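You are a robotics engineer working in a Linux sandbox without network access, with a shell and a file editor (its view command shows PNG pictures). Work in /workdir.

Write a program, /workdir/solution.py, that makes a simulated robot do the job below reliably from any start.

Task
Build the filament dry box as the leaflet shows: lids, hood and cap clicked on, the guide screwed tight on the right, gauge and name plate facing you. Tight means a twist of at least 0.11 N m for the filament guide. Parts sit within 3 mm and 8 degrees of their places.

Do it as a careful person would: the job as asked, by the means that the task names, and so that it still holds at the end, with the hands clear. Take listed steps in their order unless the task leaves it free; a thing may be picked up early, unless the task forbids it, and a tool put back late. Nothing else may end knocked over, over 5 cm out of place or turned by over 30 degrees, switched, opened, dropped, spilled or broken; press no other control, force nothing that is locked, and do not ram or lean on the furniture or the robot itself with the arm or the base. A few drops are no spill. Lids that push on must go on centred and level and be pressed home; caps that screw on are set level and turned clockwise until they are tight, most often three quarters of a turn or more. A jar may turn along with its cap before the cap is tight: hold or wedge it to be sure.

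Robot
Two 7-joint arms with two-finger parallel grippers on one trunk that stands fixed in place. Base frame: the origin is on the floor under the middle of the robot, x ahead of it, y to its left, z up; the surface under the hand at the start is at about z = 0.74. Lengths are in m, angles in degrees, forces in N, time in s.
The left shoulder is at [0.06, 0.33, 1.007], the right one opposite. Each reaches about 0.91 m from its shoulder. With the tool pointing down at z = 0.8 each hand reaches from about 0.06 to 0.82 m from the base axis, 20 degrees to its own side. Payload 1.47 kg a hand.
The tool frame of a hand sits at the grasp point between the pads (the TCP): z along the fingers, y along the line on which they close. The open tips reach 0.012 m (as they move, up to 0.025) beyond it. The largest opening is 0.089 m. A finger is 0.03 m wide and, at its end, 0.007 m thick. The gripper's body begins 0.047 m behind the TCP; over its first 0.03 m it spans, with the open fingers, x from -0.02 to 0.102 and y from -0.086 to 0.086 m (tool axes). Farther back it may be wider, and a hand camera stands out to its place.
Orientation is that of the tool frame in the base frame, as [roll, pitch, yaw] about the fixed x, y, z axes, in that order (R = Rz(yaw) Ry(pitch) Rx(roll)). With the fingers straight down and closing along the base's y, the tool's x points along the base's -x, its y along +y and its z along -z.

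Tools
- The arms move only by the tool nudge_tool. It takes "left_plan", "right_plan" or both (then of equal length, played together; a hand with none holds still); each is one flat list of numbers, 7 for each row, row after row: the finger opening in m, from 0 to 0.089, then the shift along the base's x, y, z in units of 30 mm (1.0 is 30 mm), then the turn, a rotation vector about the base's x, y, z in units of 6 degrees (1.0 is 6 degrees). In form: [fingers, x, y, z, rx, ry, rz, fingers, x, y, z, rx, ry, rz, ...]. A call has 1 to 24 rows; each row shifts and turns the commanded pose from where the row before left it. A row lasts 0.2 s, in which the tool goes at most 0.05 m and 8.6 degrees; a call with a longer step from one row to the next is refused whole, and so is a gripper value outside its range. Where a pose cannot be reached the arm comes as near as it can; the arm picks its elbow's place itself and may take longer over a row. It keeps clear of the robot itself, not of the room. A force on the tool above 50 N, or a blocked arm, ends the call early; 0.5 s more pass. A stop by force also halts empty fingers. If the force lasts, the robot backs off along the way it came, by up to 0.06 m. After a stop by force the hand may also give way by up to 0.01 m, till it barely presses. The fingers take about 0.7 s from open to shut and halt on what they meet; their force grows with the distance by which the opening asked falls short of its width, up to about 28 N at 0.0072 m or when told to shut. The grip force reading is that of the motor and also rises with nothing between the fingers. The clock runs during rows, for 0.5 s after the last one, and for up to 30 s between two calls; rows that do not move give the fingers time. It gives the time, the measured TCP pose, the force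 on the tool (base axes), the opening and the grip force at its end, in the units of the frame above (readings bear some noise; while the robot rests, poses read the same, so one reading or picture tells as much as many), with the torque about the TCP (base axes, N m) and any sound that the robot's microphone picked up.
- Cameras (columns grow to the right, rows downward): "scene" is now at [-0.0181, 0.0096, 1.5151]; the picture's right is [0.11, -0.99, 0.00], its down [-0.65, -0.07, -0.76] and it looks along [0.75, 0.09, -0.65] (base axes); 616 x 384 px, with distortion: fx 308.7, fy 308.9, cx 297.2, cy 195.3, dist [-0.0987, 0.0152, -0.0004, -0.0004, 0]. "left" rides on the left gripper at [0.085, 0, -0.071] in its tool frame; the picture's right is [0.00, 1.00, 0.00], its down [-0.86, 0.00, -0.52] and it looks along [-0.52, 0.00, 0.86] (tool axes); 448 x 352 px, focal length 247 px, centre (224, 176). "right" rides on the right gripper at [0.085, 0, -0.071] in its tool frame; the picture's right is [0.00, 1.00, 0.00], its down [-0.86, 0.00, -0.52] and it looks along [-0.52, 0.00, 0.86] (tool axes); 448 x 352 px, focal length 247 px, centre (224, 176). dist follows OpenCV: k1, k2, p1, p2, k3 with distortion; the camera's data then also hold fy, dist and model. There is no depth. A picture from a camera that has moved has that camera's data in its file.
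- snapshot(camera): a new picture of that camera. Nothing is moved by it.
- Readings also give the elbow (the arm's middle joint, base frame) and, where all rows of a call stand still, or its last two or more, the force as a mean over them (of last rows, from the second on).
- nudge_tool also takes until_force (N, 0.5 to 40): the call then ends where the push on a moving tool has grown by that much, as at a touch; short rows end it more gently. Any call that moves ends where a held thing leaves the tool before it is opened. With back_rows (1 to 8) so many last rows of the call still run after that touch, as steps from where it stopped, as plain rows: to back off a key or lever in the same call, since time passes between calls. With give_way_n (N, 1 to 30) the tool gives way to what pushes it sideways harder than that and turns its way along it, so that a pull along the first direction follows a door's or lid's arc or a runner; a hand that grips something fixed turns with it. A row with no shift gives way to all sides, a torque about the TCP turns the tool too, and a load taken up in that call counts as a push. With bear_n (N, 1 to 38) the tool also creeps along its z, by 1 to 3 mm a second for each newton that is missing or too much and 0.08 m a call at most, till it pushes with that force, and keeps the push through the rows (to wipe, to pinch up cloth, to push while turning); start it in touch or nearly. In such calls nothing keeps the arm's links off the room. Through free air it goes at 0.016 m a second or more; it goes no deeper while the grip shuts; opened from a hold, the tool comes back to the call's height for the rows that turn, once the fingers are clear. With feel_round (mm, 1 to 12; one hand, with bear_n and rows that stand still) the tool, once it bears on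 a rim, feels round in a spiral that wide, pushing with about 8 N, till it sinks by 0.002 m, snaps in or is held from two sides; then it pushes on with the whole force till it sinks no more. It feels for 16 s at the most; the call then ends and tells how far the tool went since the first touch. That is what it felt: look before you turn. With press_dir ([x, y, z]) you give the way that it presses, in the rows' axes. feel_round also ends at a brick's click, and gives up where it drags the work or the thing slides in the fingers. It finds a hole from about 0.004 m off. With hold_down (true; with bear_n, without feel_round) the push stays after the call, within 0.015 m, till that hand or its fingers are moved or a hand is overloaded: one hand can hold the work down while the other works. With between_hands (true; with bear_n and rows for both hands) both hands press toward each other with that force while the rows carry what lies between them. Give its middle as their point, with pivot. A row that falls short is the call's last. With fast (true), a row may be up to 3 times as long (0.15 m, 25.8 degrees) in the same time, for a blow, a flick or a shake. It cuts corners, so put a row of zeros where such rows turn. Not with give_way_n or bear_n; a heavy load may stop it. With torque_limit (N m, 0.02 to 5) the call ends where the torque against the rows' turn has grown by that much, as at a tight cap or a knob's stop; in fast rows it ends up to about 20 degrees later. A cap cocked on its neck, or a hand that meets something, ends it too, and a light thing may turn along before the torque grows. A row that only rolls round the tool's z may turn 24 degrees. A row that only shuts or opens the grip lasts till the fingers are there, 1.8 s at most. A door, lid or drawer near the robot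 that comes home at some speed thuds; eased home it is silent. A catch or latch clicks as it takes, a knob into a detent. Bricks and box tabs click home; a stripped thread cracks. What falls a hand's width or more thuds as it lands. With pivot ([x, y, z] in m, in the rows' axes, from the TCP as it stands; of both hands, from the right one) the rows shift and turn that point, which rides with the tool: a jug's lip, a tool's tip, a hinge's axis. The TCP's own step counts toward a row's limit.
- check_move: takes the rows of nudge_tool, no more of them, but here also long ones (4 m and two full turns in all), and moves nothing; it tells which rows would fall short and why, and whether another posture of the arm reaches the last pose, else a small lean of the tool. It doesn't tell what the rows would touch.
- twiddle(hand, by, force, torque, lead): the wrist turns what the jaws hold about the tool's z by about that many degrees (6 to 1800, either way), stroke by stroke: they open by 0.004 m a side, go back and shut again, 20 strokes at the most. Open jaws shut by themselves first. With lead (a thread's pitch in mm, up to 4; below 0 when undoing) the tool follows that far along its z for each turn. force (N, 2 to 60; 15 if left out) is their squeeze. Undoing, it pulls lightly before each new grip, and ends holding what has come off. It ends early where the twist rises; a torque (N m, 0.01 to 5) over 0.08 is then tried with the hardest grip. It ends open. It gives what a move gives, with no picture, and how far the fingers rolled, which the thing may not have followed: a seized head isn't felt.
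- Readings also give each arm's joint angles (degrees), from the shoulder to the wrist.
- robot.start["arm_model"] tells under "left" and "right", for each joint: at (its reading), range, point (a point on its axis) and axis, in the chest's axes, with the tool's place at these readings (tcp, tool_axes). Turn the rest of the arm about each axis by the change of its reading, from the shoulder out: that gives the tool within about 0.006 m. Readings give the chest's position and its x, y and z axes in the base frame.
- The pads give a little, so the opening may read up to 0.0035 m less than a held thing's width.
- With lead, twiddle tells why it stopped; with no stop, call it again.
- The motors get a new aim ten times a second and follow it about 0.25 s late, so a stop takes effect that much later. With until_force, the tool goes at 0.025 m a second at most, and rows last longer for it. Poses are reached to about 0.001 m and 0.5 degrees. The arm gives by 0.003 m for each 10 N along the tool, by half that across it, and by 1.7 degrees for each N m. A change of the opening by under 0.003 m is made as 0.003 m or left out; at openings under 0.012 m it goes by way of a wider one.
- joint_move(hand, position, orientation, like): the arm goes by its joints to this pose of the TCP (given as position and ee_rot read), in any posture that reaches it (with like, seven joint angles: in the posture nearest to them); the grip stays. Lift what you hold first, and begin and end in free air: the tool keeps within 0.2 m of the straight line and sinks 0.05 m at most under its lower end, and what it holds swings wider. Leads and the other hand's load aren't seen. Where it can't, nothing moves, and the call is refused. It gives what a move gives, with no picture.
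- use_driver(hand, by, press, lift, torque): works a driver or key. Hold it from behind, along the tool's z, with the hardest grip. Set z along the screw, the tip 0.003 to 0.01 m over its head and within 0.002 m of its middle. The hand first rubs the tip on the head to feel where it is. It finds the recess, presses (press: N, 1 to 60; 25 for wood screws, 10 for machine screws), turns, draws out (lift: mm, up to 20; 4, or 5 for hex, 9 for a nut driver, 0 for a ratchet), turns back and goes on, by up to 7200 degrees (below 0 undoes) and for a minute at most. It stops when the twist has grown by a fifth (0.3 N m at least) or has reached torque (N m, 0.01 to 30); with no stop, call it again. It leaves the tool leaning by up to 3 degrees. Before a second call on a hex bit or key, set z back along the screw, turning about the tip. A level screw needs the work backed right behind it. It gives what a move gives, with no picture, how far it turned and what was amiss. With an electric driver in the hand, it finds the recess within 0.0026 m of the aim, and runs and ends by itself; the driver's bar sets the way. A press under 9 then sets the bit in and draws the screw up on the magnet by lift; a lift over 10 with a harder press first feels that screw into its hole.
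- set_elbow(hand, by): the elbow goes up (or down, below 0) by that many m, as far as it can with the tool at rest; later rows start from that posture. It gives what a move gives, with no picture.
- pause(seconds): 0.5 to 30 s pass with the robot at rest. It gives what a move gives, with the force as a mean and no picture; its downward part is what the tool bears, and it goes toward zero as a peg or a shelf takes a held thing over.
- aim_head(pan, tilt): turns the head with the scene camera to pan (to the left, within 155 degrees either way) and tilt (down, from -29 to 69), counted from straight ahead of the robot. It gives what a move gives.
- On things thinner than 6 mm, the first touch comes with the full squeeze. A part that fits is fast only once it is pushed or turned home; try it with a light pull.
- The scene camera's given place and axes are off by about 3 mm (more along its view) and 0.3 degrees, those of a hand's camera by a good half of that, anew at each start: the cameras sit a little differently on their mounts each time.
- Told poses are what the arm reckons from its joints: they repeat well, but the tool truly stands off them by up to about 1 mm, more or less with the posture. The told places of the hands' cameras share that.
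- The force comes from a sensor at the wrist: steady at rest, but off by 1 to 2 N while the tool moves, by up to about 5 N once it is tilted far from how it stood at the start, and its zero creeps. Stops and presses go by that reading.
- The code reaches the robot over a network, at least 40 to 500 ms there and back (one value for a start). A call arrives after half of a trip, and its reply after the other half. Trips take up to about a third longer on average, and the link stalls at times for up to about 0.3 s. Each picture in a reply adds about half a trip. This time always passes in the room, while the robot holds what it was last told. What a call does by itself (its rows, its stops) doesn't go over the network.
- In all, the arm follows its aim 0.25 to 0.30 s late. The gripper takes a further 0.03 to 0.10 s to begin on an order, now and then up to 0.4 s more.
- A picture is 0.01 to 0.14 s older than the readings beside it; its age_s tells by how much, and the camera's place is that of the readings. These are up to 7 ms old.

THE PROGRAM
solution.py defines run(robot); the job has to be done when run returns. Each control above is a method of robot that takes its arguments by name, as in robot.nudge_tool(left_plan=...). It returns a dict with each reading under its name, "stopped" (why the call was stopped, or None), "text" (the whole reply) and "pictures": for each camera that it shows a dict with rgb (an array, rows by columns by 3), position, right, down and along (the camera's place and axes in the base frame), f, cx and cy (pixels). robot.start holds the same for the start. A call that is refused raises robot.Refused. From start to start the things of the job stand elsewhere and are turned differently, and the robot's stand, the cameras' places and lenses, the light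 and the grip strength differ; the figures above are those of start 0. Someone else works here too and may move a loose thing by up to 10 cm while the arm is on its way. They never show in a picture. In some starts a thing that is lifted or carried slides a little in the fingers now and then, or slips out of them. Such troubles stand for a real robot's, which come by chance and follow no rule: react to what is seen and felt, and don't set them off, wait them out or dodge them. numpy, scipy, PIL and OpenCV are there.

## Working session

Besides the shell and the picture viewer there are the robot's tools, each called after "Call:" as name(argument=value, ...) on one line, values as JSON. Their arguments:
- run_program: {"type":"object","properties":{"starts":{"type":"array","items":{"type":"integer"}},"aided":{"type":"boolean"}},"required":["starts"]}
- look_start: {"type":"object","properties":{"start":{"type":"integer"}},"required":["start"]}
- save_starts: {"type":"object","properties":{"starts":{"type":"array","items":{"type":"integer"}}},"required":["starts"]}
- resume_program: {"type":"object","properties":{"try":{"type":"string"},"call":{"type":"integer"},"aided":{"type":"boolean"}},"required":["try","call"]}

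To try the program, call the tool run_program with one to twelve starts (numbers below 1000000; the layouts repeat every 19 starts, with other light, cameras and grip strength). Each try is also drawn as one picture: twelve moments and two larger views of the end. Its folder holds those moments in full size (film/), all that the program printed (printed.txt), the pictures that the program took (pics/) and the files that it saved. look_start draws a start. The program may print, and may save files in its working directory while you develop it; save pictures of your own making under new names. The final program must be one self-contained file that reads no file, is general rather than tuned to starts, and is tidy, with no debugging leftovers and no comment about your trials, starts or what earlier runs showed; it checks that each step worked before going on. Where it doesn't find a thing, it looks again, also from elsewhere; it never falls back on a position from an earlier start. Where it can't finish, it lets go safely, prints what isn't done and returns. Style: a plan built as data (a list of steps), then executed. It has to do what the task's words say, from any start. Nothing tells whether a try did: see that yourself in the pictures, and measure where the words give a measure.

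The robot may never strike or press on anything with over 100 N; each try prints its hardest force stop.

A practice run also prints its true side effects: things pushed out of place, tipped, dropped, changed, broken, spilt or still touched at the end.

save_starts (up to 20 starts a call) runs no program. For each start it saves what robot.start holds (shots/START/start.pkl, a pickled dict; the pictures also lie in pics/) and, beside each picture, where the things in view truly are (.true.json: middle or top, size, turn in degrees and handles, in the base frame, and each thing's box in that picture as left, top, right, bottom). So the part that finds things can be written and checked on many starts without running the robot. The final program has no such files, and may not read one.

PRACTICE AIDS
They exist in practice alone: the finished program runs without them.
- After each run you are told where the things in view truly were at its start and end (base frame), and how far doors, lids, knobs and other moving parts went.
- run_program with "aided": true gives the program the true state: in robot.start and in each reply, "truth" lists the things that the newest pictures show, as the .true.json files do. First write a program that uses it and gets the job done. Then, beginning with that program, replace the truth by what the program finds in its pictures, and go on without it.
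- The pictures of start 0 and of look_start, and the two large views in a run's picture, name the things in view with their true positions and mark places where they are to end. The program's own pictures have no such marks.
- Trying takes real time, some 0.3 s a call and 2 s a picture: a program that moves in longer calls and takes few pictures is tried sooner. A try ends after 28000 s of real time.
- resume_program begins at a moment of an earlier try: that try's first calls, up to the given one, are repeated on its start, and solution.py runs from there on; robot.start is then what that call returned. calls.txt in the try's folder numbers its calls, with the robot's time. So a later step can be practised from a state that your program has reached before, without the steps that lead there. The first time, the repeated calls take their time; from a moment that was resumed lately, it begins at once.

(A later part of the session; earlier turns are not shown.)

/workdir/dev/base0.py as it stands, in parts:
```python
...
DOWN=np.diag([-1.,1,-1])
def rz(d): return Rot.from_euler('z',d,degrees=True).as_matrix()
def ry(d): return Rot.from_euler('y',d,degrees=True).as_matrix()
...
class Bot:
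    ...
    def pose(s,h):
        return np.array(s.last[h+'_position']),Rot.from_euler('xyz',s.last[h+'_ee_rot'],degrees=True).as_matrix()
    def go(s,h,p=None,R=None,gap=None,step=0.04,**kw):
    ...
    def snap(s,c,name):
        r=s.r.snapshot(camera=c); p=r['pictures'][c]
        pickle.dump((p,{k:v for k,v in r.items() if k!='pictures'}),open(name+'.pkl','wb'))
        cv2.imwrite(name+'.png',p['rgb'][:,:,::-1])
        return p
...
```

Call:
run_program(starts=[0], aided=true)

```text
start 0: the program ran to its end; ended at 17 s after 22 calls; force stops 0; side effects: none; picture: runs/003_start0/film.png
truly, at the start (base frame, m): spool roller middle [0.478, 0.131, 0.763], turned -95.0 degrees; spool roller middle [0.473, 0.061, 0.763], turned -95.0 degrees; silica gel pot middle [0.621, 0.263, 0.76], turned 141.0 degrees; silica gel pot middle [0.621, 0.355, 0.76], turned 167.0 degrees; silica gel pot middle [0.776, -0.012, 0.76], turned 50.0 degrees; humidity gauge middle [0.479, -0.017, 0.756], turned 158.0 degrees; name plate middle [0.471, -0.158, 0.752], turned 4.0 degrees; sample spool middle [0.73, 0.197, 0.806], turned -74.0 degrees; gel pot lid middle [0.514, 0.253, 0.745], turned -49.0 degrees; gel pot lid middle [0.514, 0.312, 0.745], turned -88.0 degrees; gel pot lid middle [0.484, 0.386, 0.745], turned -168.0 degrees; clear hood middle [0.72, -0.271, 0.789], turned 43.0 degrees; filament guide middle [0.47, -0.269, 0.755], turned -162.0 degrees; dust cap middle [0.521, -0.264, 0.748], turned -90.0 degrees; roller holder middle [0.476, 0.097, 0.751], turned -95.0 degrees; dry box foot middle [0.65, 0.0, 0.756], turned -90.0 degrees
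truly, at the end (base frame, m): spool roller middle [0.478, 0.131, 0.763], turned -95.0 degrees; spool roller middle [0.473, 0.061, 0.763], turned -95.0 degrees; silica gel pot middle [0.621, 0.263, 0.76], turned 141.0 degrees; silica gel pot middle [0.621, 0.355, 0.76], turned 167.0 degrees; silica gel pot middle [0.776, -0.012, 0.76], turned 50.0 degrees; humidity gauge middle [0.479, -0.017, 0.756], turned 158.0 degrees; name plate middle [0.471, -0.158, 0.752], turned 4.0 degrees; sample spool middle [0.73, 0.197, 0.806], turned -74.0 degrees; gel pot lid middle [0.514, 0.253, 0.745], turned -49.0 degrees; gel pot lid middle [0.514, 0.312, 0.745], turned -88.0 degrees; gel pot lid middle [0.484, 0.386, 0.745], turned -168.0 degrees; clear hood middle [0.72, -0.271, 0.789], turned 43.0 degrees; dry box foot middle [0.65, 0.0, 0.756], turned -90.0 degrees; roller holder middle [0.476, 0.097, 0.751], turned -95.0 degrees; spool holder middle [0.73, 0.197, 0.753], turned -74.0 degrees; dry box leaflet middle [0.984, 0.06, 0.873], turned -88.0 degrees
 the last pose from here)', 'right hand would fall short': 'row 1, 2 (row 1: the arm is stretched; short by 0.011 m and 0.0 degrees; no clear posture reaches the last pose from here)', 'truth': [{'name': 'spool roller', 'centre': [0.478, 0.131, 0.763], 'size': [0.028, 0.028, 0.068], 'yaw': -95.0, 'tilt': 90, 'foot_top_z': [0.746, 0.779]}, {'name': 'spool roller', 'centre': [0.473, 0.061, 0.763], 'size': [0.028, 0.028, 0.068], 'yaw': -95.0, 'tilt': 90, 'foot_top_z': [0.746, 0.779]}, {'name': 'silica gel pot', 'centre': [0.621, 0.263, 0.76], 'size': [0.03, 0.03, 0.04], 'yaw': 141.0, 'tilt': 0, 'foot_top_z': [0.74, 0.78]}, {'name': 'silica gel pot', 'centre': [0.621, 0.355, 0.76], 'size': [0.03, 0.03, 0.04], 'yaw': 167.0, 'tilt':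 0, 'foot_top_z': [0.74, 0.78]}, {'name': 'silica gel pot', 'centre': [0.776, -0.012, 0.76], 'size': [0.03, 0.03, 0.04], 'yaw': 50.0, 'tilt': 0, 'foot_top_z': [0.74, 0.78]}, {'name': 'humidity gauge', 'centre': [0.479, -0.017, 0.756], 'size': [0.034, 0.014, 0.032], 'yaw': 158.0, 'tilt': 0, 'foot_top_z': [0.74, 0.772]}, {'name': 'name plate', 'centre': [0.471, -0.158, 0.752], 'size': [0.05, 0.008, 0.024], 'yaw': 4.0, 'tilt': 0, 'foot_top_z': [0.74, 0.764]}, {'name': 'sample spool', 'centre': [0.73, 0.197, 0.806], 'size': [0.12, 0.12, 0.044], 'yaw': -74.0, 'tilt': 90, 'foot_top_z': [0.746, 0.866]}, {'name': 'gel pot lid', 'centre': [0.514, 0.253, 0.745], 'size': [0.031, 0.031, 0.011], 'yaw': -49.0, 'tilt': 0, 'foot_top_z': [0.74, 0.751]}, {'name': 'gel pot lid', 'centre': [0.514, 0.312, 0.745], 'size': [0.031, 0.031, 0.011], 'yaw': -88.0, 'tilt': 0, 'foot_top_z': [0.74, 0.751]}, {'name': 'gel pot lid', 'centre': [0.484, 0.386, 0.745], 'size': [0.031, 0.031, 0.011], 'yaw': -168.0, 'tilt': 0, 'foot_top_z': [0.74, 0.751]}, {'name': 'clear hood', 'centre': [0.72, -0.271, 0.789], 'size': [0.202, 0.098, 0.172], 'yaw': 43.0, 'tilt': 90, 'foot_top_z': [0.74, 0.838]}, {'name': 'filament guide', 'centre': [0.47, -0.269, 0.755], 'size': [0.026, 0.026, 0.03], 'yaw': -162.0, 'tilt': 0, 'foot_top_z': [0.74, 0.77]}, {'name': 'dust cap', 'centre': [0.521, -0.264, 0.748], 'size': [0.018, 0.018, 0.016], 'yaw': -90.0, 'tilt': 0, 'foot_top_z': [0.74, 0.756]}, {'name': 'dry box foot', 'centre': [0.65, 0.0, 0.756], 'size': [0.216, 0.132, 0.032], 'yaw': -90.0, 'tilt': 0, 'foot_top_z': [0.74, 0.772]}, {'name': 'roller holder', 'centre': [0.476, 0.097, 0.751], 'size': [0.12, 0.076, 0.023], 'yaw': -95.0, 'tilt': 0, 'foot_top_z': [0.74, 0.763]}], 'pictures': {}}
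```

```bash
cd /workdir/runs/003_start0 && ls . pics film | head -70; cut -c1-600 printed.txt | head -60; cat calls.txt | head -30 | cut -c1-200
```

```text
.:
calls.txt
f0.pkl
f0.png
f1.pkl
f1.png
f2.pkl
f2.png
film
film.png
l0.pkl
l0.png
l1.pkl
l1.png
l2.pkl
l2.png
l3.pkl
l3.png
l4.pkl
l4.png
l5.pkl
l5.png
l6.pkl
l6.png
pics
printed.txt
solution.py

film:
00_0s.png
01_0s.png
02_5s.png
03_5s.png
04_5s.png
05_11s.png
06_11s.png
07_17s.png
08_17s.png
09_17s.png
10_17s.png
11_17s.png

pics:
000_left.json
000_left.png
000_right.json
000_right.png
000_scene.json
000_scene.png
003_right.json
003_right.png
006_right.json
006_right.png
008_right.json
008_right.png
010_right.json
010_right.png
012_right.json
012_right.png
015_right.json
015_right.png
017_right.json
017_right.png
019_right.json
019_right.png
021_right.json
021_right.png
024_right.json
024_right.png
left err [ 0.1  0.2 -0.1] [-0.2 -0.1 -0. ] [65.1, -36.5, -51.5, 121.1, -27.8, 84.2, -157.3] []
time_s: 1.0
left_position: [0.4401, 0.3502, 1.0499]
left_ee_rot: [-179.8, 0.1, -180.0]
left_force: [-0.1, -0.2, 0.5]
left_torque: [0.02, -0.02, 0.0]
left_finger_gap: 0.0887
left_finger_force: 0.2
left_joint angles: [65.1, -36.5, -51.5, 121.1, -27.8, 84.2, -157.3]
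left_elbow: [0.035, 0.4809, 1.262]
right_position: [0.4463, -0.1222, 1.0376]
right_ee_rot: [-180.0, 0.0, -180.0]
right_force: [0.0, 0.0, -0.1]
right_torque: [0.0, -0.01, 0.0]
right_finger_gap: 0.0887
right_finger_force: 0.1
right_joint angles: [42.7, -8.1, -13.4, 113.9, -2.0, 74.0, -150.1]
right_elbow: [0.0749, -0.3332, 1.304]
left joints allow a turn about the tool's z of: [60.0, -360.0]
chest position: [-0.0001, -0.0001, 1.007]
chest axes: [[1.0, 0.0, 0.0], [0.0, 1.0, 0.0001], [0.0, -0.0001, 1.0]]
head pan, tilt: [6.5, 40.9]
right err [-0.8  0.4  0.4] [0.1 0.  0.2] [41.5, 6.5, -11.3, 117.2, -42.2, 27.0, -116.3] []
right err [-1.1 -2.9 -2.7] [-0.2  0.2 -0.2] [38.5, 70.0, -12.7, 24.4, -14.0, 54.3, -137.2] []
right err [1.2 1.6 2.4] [ 0.1 -0.3 -0. ] [36.8, 45.7, -14.4, 68.2, -16.2, 32.3, -139.0] []
right err [ 0.6 -0.4  0. ] [-0.   0.  -0.2] [28.5, 35.9, -12.1, 85.1, -16.9, 22.7, -145.3] []
right err [0.1 1.  1. ] [ 0.1 -0.1  0.4] [30.2, 42.7, -15.1, 88.1, -17.2, 13.1, -142.4] []
right err [ 0.1 -2.3 -0.7] [ 0.   0.1 -0.2] [37.5, 51.2, -16.2, 72.5, -17.8, 23.4, -134.4] []
right err [-0.3  2.1 -0.2] [-0.   0.1  0.1] [39.9, 70.1, -13.9, 37.0, -16.0, 42.3, -132.3] []
right err [ 0.3  0.5 -0.4] [0.1 0.  0.3] [30.1, 47.0, -1.8, 51.1, 1.4, 81.8, -151.6] []
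right err [-0.3 -0.3 -0.3] [-0.1  0.  -0.3] [29.6, 49.9, -0.7, 65.9, 0.5, 64.3, -150.7] []
right err [-26.   -1.  -10.7] [ -0.3 -22.   -0.1] [27.0, 70.3, 1.4, 27.1, 2.6, 90.7, -152.4] []
{'stopped': None, 'text': 'right hand would fall short: row 1, 2 (row 1: the arm is stretched; short by 0.011 m and 0.0 degrees; no clear posture reaches the last pose from here)', 'right hand would fall short': 'row 1, 2 (row 1: the arm is stretched; short by 0.011 m and 0.0 degrees; no clear posture reaches the last pose from here)', 'truth': [{'name': 'spool roller', 'centre': [0.478, 0.131, 0.763], 'size': [0.028, 0.028, 0.068], 'yaw': -95.0, 'tilt': 90, 'foot_top_z': [0.746, 0.779]}, {'name': 'spool roller', 'centre': [0.473, 0.061, 0.763], 'size': [0.028, 0.028, 0.068], 'yaw': -95.0, 'ti
1 1.0 s nudge_tool
2 2.8 s nudge_tool
3 2.9 s snapshot
4 5.1 s nudge_tool
5 5.2 s snapshot
6 6.7 s nudge_tool
7 6.8 s snapshot
8 8.2 s nudge_tool
9 8.2 s snapshot
10 9.5 s nudge_tool
11 9.6 s snapshot
12 10.8 s nudge_tool
13 10.9 s snapshot
14 12.5 s nudge_tool
15 12.6 s snapshot
16 14.2 s nudge_tool
17 14.3 s snapshot
18 15.7 s nudge_tool
19 15.8 s snapshot
20 16.8 s nudge_tool
21 16.9 s snapshot
22 17.0 s check_move
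```

```bash
cd /workdir && cat > dev/sheet.py <<'EOF'
import sys,cv2,numpy as np
def sheet(files,out,cols=3,scale=1.0,rot=False,crop=None,label=True):
    ims=[]
    for f in files:
        im=cv2.imread(f) if isinstance(f,str) else f
        if crop: im=im[crop[1]:crop[3],crop[0]:crop[2]]
        if rot: im=im[::-1,::-1]
        im=cv2.resize(im,None,fx=scale,fy=scale,interpolation=cv2.INTER_CUBIC if scale>1 else cv2.INTER_AREA)
        if label and isinstance(f,str): cv2.putText(im,f.split('/')[-1][:-4],(3,13),0,0.45,(0,255,255),1)
        ims.append(im)
    H=max(i.shape[0] for i in ims); W=max(i.shape[1] for i in ims)
    ims=[cv2.copyMakeBorder(i,0,H-i.shape[0],0,W-i.shape[1],0) for i in ims]
    while len(ims)%cols: ims.append(ims[0]*0)
    cv2.imwrite(out,np.vstack([np.hstack(ims[i:i+cols]) for i in range(0,len(ims),cols)]))
if __name__=='__main__':
    import argparse
    a=argparse.ArgumentParser(); a.add_argument('files',nargs='+'); a.add_argument('-o',default='/tmp/s.png'); a.add_argument('-c',type=int,default=3); a.add_argument('-s',type=float,default=1); a.add_argument('-r',action='store_true'); a.add_argument('--crop',type=int,nargs=4)
    a=a.parse_args(); sheet(a.files,a.o,a.c,a.s,a.r,a.crop)
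EOF
python3 dev/sheet.py runs/003_start0/l[1-6].png -r -c 3
```

```text
(no output)
```

View /tmp/s.png

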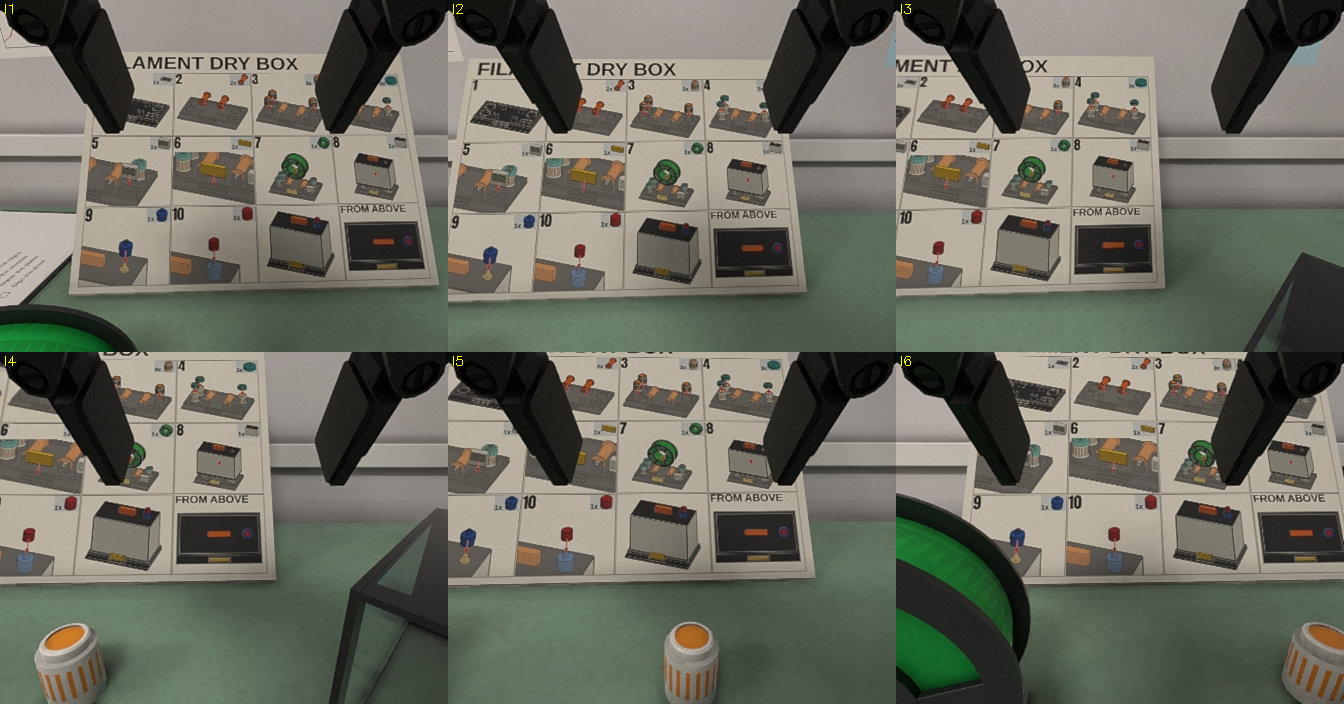

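```bash
cd /workdir && python3 - <<'EOF'
import cv2,numpy as np,sys
sys.path.insert(0,'dev')
from sheet import sheet
ims=[]
for f in ['f0','f1','f2']:
    im=cv2.imread(f'runs/003_start0/{f}.png'); im=(255*(im/255.)**0.55).astype(np.uint8); ims.append(im)
sheet(ims,'/tmp/s.png',2,1.6,True)
EOF
```

```text
(no output)
```

View /tmp/s.png

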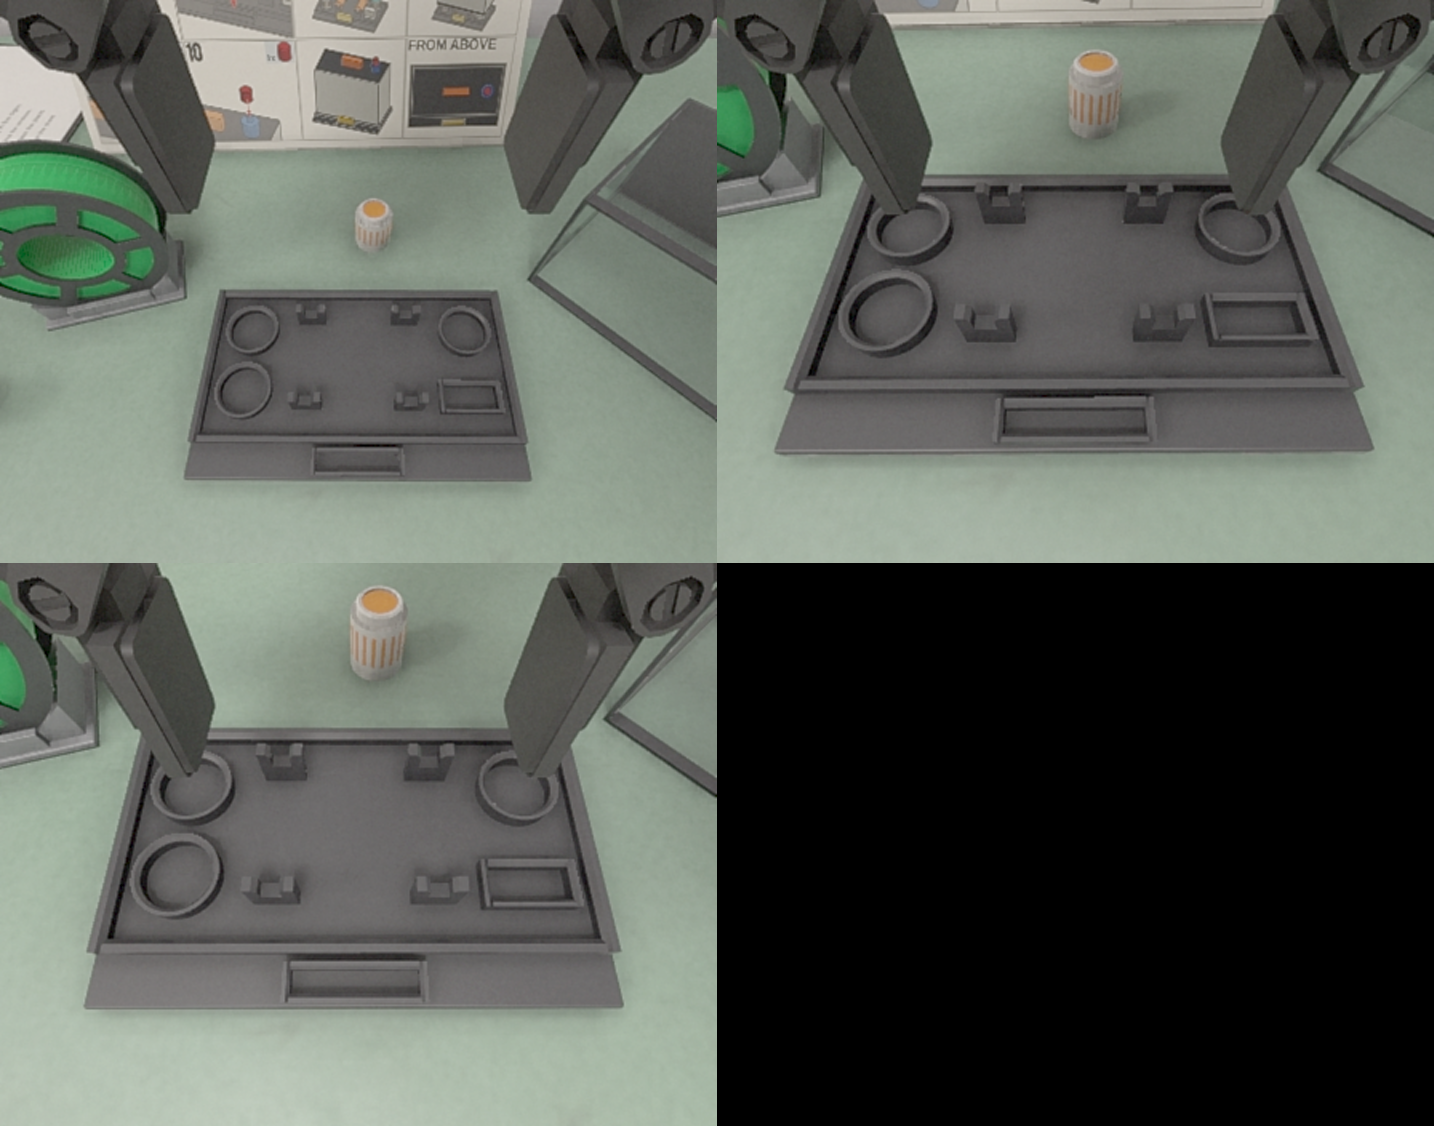

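```bash
cd /workdir && cat dev/base0.py > solution.py && cat >> solution.py <<'EOF'
def run(robot):
    b=Bot(robot)
    T={}
    for t in robot.start['truth']: T.setdefault(t['name'],[]).append(t)
    R=ry(-75)@DOWN
    b.go('right',[0.55,-0.35,1.05],DOWN)
    b.go('left',[0.7,0.2,1.05],R)
    for i,(y,z) in enumerate([(0.18,1.03),(0.10,1.03),(0.02,1.03),(0.02,0.95),(0.1,0.95),(0.18,0.95)]):
        b.go('left',[0.895,y,z+0.0],rz(-10)@R)
        b.snap('left',f'l{i+1}')
    b.go('left',[0.7,0.2,1.05],R)
    def view(h,name,c,yaw,pitch,d=0.14):
        R=rz(yaw)@ry(-pitch)@DOWN
        p=b.pose(h)[0]
        b.go(h,[p[0],p[1],max(p[2],0.95)])
        cam=np.array([0.085,0,-0.071]); al=np.array([-0.518,0,0.8554])
        q=np.array(c)-R@(cam+al*d)
        b.go(h,[q[0],q[1],max(q[2],0.95)],R)
        b.go(h,q,R)
        b.snap(h,name)
    view('left','spool1',T['sample spool'][0]['centre'],15,25,0.2)
    view('left','spool2',T['sample spool'][0]['centre'],-74,20,0.2)
    view('left','pot1',T['silica gel pot'][1]['centre'],0,25,0.1)
    view('left','lid1',T['gel pot lid'][2]['centre'],0,20,0.1)
    view('left','rol1',T['roller holder'][0]['centre'],0,15,0.12)
    view('left','rol2',T['roller holder'][0]['centre'],-90,15,0.15)
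    b.go('left',[0.44,0.35,1.05],DOWN)
    view('right','gauge1',T['humidity gauge'][0]['centre'],68,20,0.1)
    view('right','gauge2',T['humidity gauge'][0]['centre'],-112,0,0.1)
    view('right','plate2',T['name plate'][0]['centre'],-86,10,0.1)
    view('right','plate1',T['name plate'][0]['centre'],94,20,0.1)
    view('right','guide1',T['filament guide'][0]['centre'],60,20,0.1)
    view('right','guide2',T['filament guide'][0]['centre'],0,-20,0.11)
    view('right','hood1',T['clear hood'][0]['centre'],0,5,0.25)
    view('right','hood2',T['clear hood'][0]['centre'],60,10,0.25)
    b.go('right',[0.4,-0.5,1.1],DOWN)
    b.snap('scene','scene')
EOF
```

```text
(no output)
```

Call:
run_program(starts=[0], aided=true)

```text
start 0: the program ran to its end; ended at 89 s after 74 calls; force stops 0; side effects: none; picture: runs/004_start0/film.png
truly, at the start (base frame, m): spool roller middle [0.478, 0.131, 0.763], turned -95.0 degrees; spool roller middle [0.473, 0.061, 0.763], turned -95.0 degrees; silica gel pot middle [0.621, 0.263, 0.76], turned 141.0 degrees; silica gel pot middle [0.621, 0.355, 0.76], turned 167.0 degrees; silica gel pot middle [0.776, -0.012, 0.76], turned 50.0 degrees; humidity gauge middle [0.479, -0.017, 0.756], turned 158.0 degrees; name plate middle [0.471, -0.158, 0.752], turned 4.0 degrees; sample spool middle [0.73, 0.197, 0.806], turned -74.0 degrees; gel pot lid middle [0.514, 0.253, 0.745], turned -49.0 degrees; gel pot lid middle [0.514, 0.312, 0.745], turned -88.0 degrees; gel pot lid middle [0.484, 0.386, 0.745], turned -168.0 degrees; clear hood middle [0.72, -0.271, 0.789], turned 43.0 degrees; filament guide middle [0.47, -0.269, 0.755], turned -162.0 degrees; dust cap middle [0.521, -0.264, 0.748], turned -90.0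 degrees; roller holder middle [0.476, 0.097, 0.751], turned -95.0 degrees; dry box foot middle [0.65, 0.0, 0.756], turned -90.0 degrees
truly, at the end (base frame, m): spool roller middle [0.478, 0.131, 0.763], turned -95.0 degrees; spool roller middle [0.473, 0.061, 0.763], turned -95.0 degrees; silica gel pot middle [0.621, 0.263, 0.76], turned 141.0 degrees; silica gel pot middle [0.621, 0.355, 0.76], turned 167.0 degrees; silica gel pot middle [0.776, -0.012, 0.76], turned 50.0 degrees; humidity gauge middle [0.479, -0.017, 0.756], turned 158.0 degrees; name plate middle [0.471, -0.158, 0.752], turned 4.0 degrees; sample spool middle [0.73, 0.197, 0.806], turned -74.0 degrees; gel pot lid middle [0.514, 0.253, 0.745], turned -49.0 degrees; gel pot lid middle [0.514, 0.312, 0.745], turned -88.0 degrees; gel pot lid middle [0.484, 0.386, 0.745], turned -168.0 degrees; clear hood middle [0.722, -0.271, 0.789], turned 43.0 degrees; filament guide middle [0.47, -0.269, 0.755], turned -162.0 degrees; dust cap middle [0.521, -0.264, 0.748], turned -90.0 degrees; roller holder middle [0.476, 0.097, 0.751], turned -95.0 degrees; spool holder middle [0.73, 0.197, 0.753], turned -74.0 degrees
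0.5  0.1] [50.1, 20.4, -70.3, 91.6, -160.5, -81.3, -21.8] []
right err [ 0.1 -0.9  0. ] [0. 0. 0.] [101.8, -10.9, -97.9, 100.7, -11.1, 78.0, -173.9] []
right err [-0.5  0.6 -0.6] [-0.1  0.1  0.1] [138.3, -53.9, -85.8, 116.1, -56.9, 58.3, -175.4] []
right err [0.2 0.4 1. ] [0.1 0.2 0.1] [147.5, -61.2, -108.8, 120.0, -76.4, 41.3, -167.2] []
right err [-0.2 -1.  -0.1] [-0.  -0.1 -0. ] [138.0, -53.6, -85.7, 116.2, -56.6, 58.0, -175.6] []
right err [21.8 52.9 -0.5] [  11.2   27.9 -168.7] [147.9, -93.1, -66.1, 113.5, -86.4, 93.1, -175.4] []
right err [ 22.1  52.4 178.9] [  11.2   27.8 -168.8] [148.0, -92.9, -66.2, 113.4, -86.3, 93.2, -175.3] []
right err [-0.3  0.   0.6] [0. 0. 0.] [148.0, -92.8, -66.1, 113.4, -86.2, 93.3, -175.3] []
right err [-0.  -0.5  0.3] [-0.1 -0.   0.1] [131.9, -77.0, -67.0, 115.8, -71.6, 113.6, -22.2] []
right err [-0.1  0.2 -0.3] [-0.   0.1  0.2] [128.5, -88.7, -87.5, 125.9, -90.8, 100.7, -20.0] []
right err [-0.3  0.   0.6] [ 0.3 -0.2  0. ] [131.8, -77.4, -66.7, 115.9, -71.7, 113.6, -22.2] []
right err [-0.5 -8.3  0.9] [  0.1   2.  -24. ] [135.6, -115.7, -50.3, 127.4, -89.0, 116.2, -175.6] []
right err [ -1.5  -7.5 170.7] [ -0.1   1.9 -24.1] [135.4, -115.9, -50.8, 127.8, -89.3, 116.1, -175.3] []
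right err [ 0.1 -0.1 -0.6] [-0.1  0.  -0. ] [134.2, -114.0, -52.0, 127.6, -87.9, 114.3, -175.3] []
right err [-9.3 60.6  1.2] [0.3 1.1 5.2] [128.0, -115.8, -50.6, 129.9, -87.8, 116.2, -175.6] []
right err [-10.3  57.5 160.5] [0.2 1.2 4.2] [125.3, -115.9, -53.1, 131.5, -88.2, 114.3, -175.4] []
right err [-0.5  0.3  0.5] [0. 0. 0.] [125.0, -113.1, -52.9, 130.5, -86.0, 113.0, -174.9] []
right err [ 0.6 -0.2 -1.1] [ 0.1  0.  -0. ] [130.9, -84.6, -67.0, 95.0, -63.9, 124.5, -122.6] []
right err [ 0.3 -0.7 -0.1] [-0.   0.2  0.1] [124.7, -97.8, -83.6, 105.8, -79.6, 110.9, -126.3] []
right err [0.  0.2 0.3] [ 0.1 -0.1 -0.1] [130.5, -83.4, -67.8, 95.0, -62.8, 123.6, -123.1] []
right err [ 0.2  0.5 -0.4] [-0.1 -0.   0.1] [136.9, -81.5, -71.1, 84.6, -86.6, 105.9, -137.0] []
right err [-0.2  0.4 -0. ] [-0.1 -0.1  0.1] [135.6, -83.2, -72.7, 87.1, -87.5, 103.9, -136.3] []
right err [-0.2  0.   0.5] [-0.   0.  -0.1] [136.6, -80.8, -71.6, 84.8, -85.8, 105.3, -136.9] []
right err [-9.2 25.  -0.6] [ -1.4   2.3 -26.2] [133.7, -84.9, -68.4, 82.9, -87.2, 104.6, -175.6] []
right err [-9.3 25.2 27.4] [ -1.5   2.2 -26.2] [133.7, -84.8, -68.4, 83.0, -87.2, 104.6, -175.5] []
right err [-0.7 -0.5  0.4] [-0.1 -0.7 -0.3] [91.1, -80.7, -41.8, 106.8, -61.5, 130.6, -146.8] []
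```

```bash
cd /workdir && python3 dev/sheet.py runs/004_start0/l[1346].png -r -c 2 -s 1.6 -o /tmp/s.png;  python3 dev/sheet.py runs/004_start0/{spool1,spool2,pot1,lid1,rol1,rol2,gauge1,gauge2,plate1,plate2,guide1,guide2}.png -r -c 3 -o /tmp/s2.png
```

```text
(no output)
```

View /tmp/s.png

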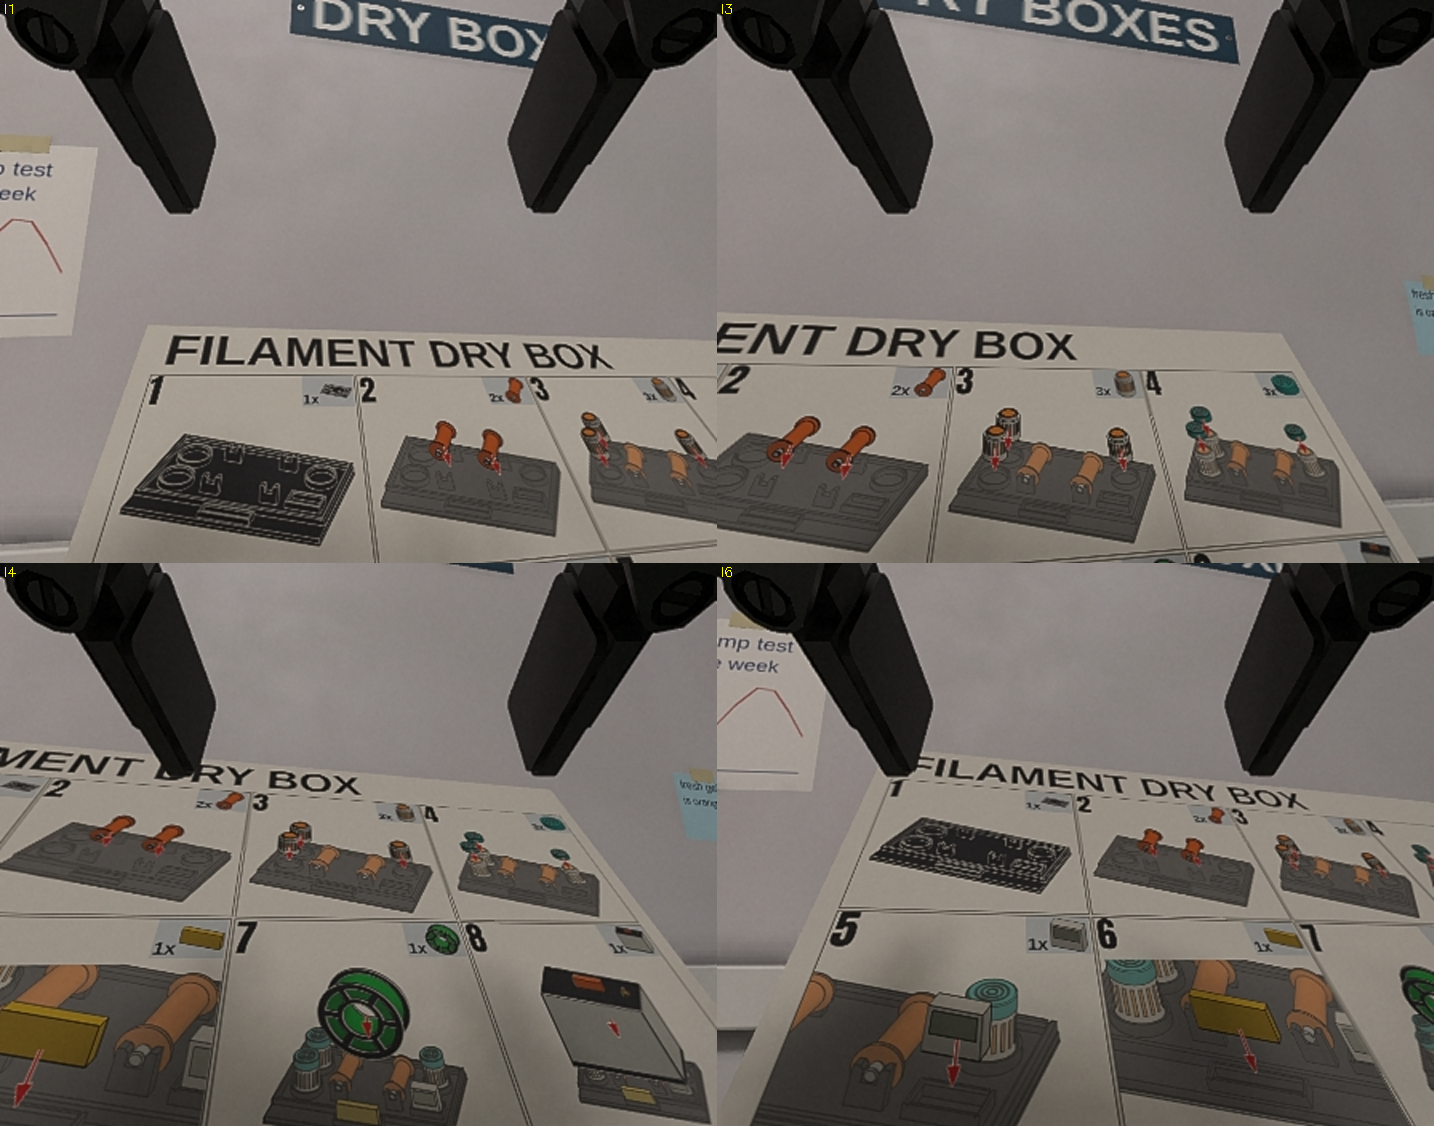

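View /tmp/s2.png

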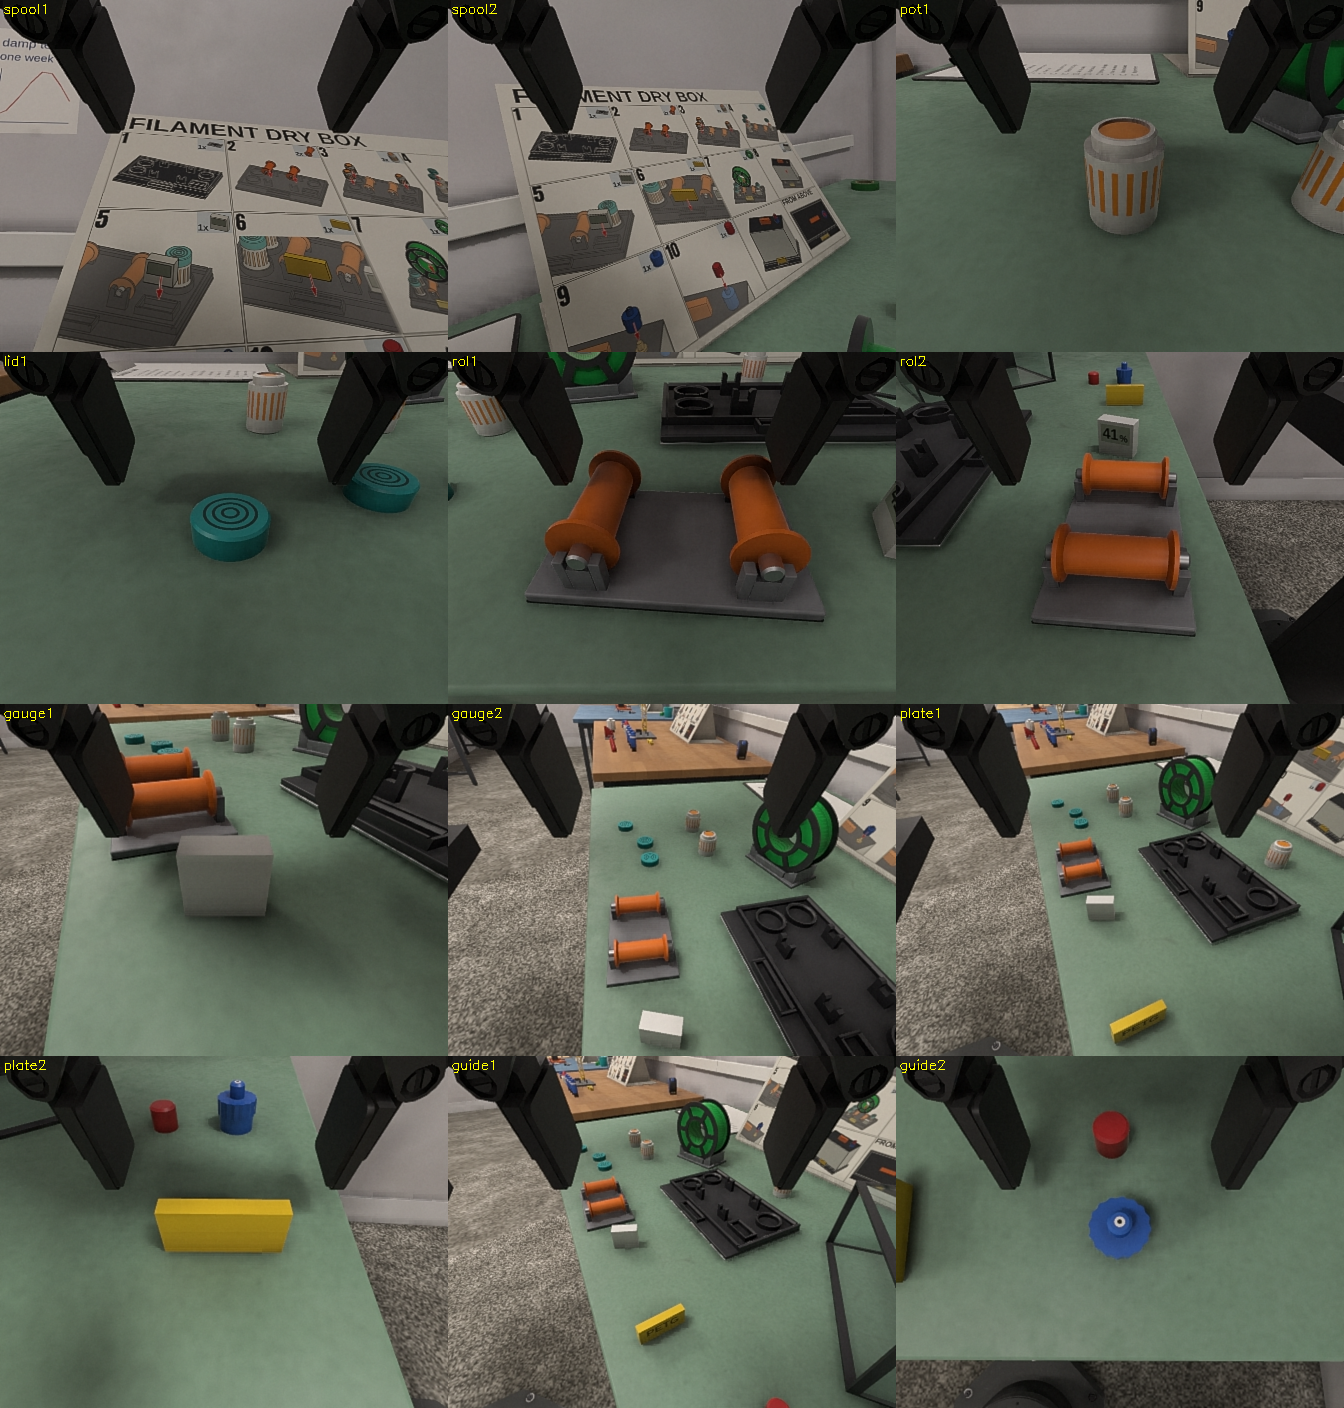

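```bash
cd /workdir && python3 - <<'EOF'
import cv2,numpy as np,sys
sys.path.insert(0,'dev')
from sheet import sheet
ims=[]
for f in ['runs/004_start0/hood1','runs/004_start0/hood2','shots/2/pics/000_right','shots/7/pics/000_right','shots/17/pics/000_right','shots/5/pics/000_right']:
    im=cv2.imread(f+'.png'); im=(255*(im/255.)**0.7).astype(np.uint8); ims.append(im)
sheet(ims,'/tmp/s.png',3,1,True)
EOF
cat > dev/cam.py <<'EOF'
import numpy as np,cv2,pickle,json
def rays(p,uv):
    uv=np.atleast_2d(np.array(uv,float))
    if 'dist' in p and p['dist'] is not None:
        K=np.array([[p['f'],0,p['cx']],[0,p.get('fy',p['f']),p['cy']],[0,0,1]])
        n=cv2.undistortPoints(uv[:,None],K,np.array(p['dist'],float))[:,0]
    else: n=(uv-[p['cx'],p['cy']])/p['f']
    return n[:,:1]*np.array(p['right'])+n[:,1:]*np.array(p['down'])+np.array(p['along'])
def onz(p,uv,z):
    r=rays(p,uv); o=np.array(p['position']); return o+r*((z-o[2])/r[:,2:])
def proj(p,X):
    d=np.atleast_2d(X)-np.array(p['position']); c=d@np.array([p['right'],p['down'],p['along']]).T
    n=c[:,:2]/c[:,2:]
    if 'dist' in p:
        k1,k2,p1,p2,k3=p['dist']; r2=(n**2).sum(1); x,y=n.T; g=1+k1*r2+k2*r2**2+k3*r2**3
        n=np.c_[x*g+2*p1*x*y+p2*(r2+2*x*x),y*g+p1*(r2+2*y*y)+2*p2*x*y]
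    return n*[p['f'],p.get('fy',p['f'])]+[p['cx'],p['cy']]
def ortho(p,x0,x1,y0,y1,z,res):
    xs=np.arange(x1,x0,-res); ys=np.arange(y1,y0,-res)
    X,Y=np.meshgrid(xs,ys,indexing='ij')
    uv=proj(p,np.c_[X.ravel(),Y.ravel(),np.full(X.size,z)]).reshape(*X.shape,2).astype(np.float32)
    return cv2.remap(p['rgb'],uv[...,0],uv[...,1],cv2.INTER_LINEAR)
def start(s): return pickle.load(open(f'/workdir/shots/{s}/start.pkl','rb'))
def truth(s):
    seen={}
    for c in ['scene','left','right']:
        for t in json.load(open(f'/workdir/shots/{s}/pics/000_{c}.true.json'))['things']: seen[(t['name'],tuple(t['centre']))]=t
    return list(seen.values())
EOF
python3 - <<'EOF'
import sys; sys.path.insert(0,'/workdir/dev')
from cam import *
from sheet import sheet
ims=[]
for s in [1,3,4,6,13,15]:
    d=start(s); im=ortho(d['pictures']['scene'],0.35,1.15,-0.7,0.7,0.75,0.0025)[:,:,::-1].copy()
    for x in np.arange(0.4,1.15,0.1): cv2.line(im,(0,int((1.15-x)/0.0025)),(1000,int((1.15-x)/0.0025)),(0,255,255) if abs(x-0.8)<.01 else (100,100,0),1)
    for y in np.arange(-0.6,0.7,0.1): cv2.line(im,(int((0.7-y)/0.0025),0),(int((0.7-y)/0.0025),1000),(0,255,255) if abs(y)<.01 else (100,100,0),1)
    ims.append(im)
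sheet(ims,'/tmp/s2.png',2)
EOF
```

```text
(no output)
```

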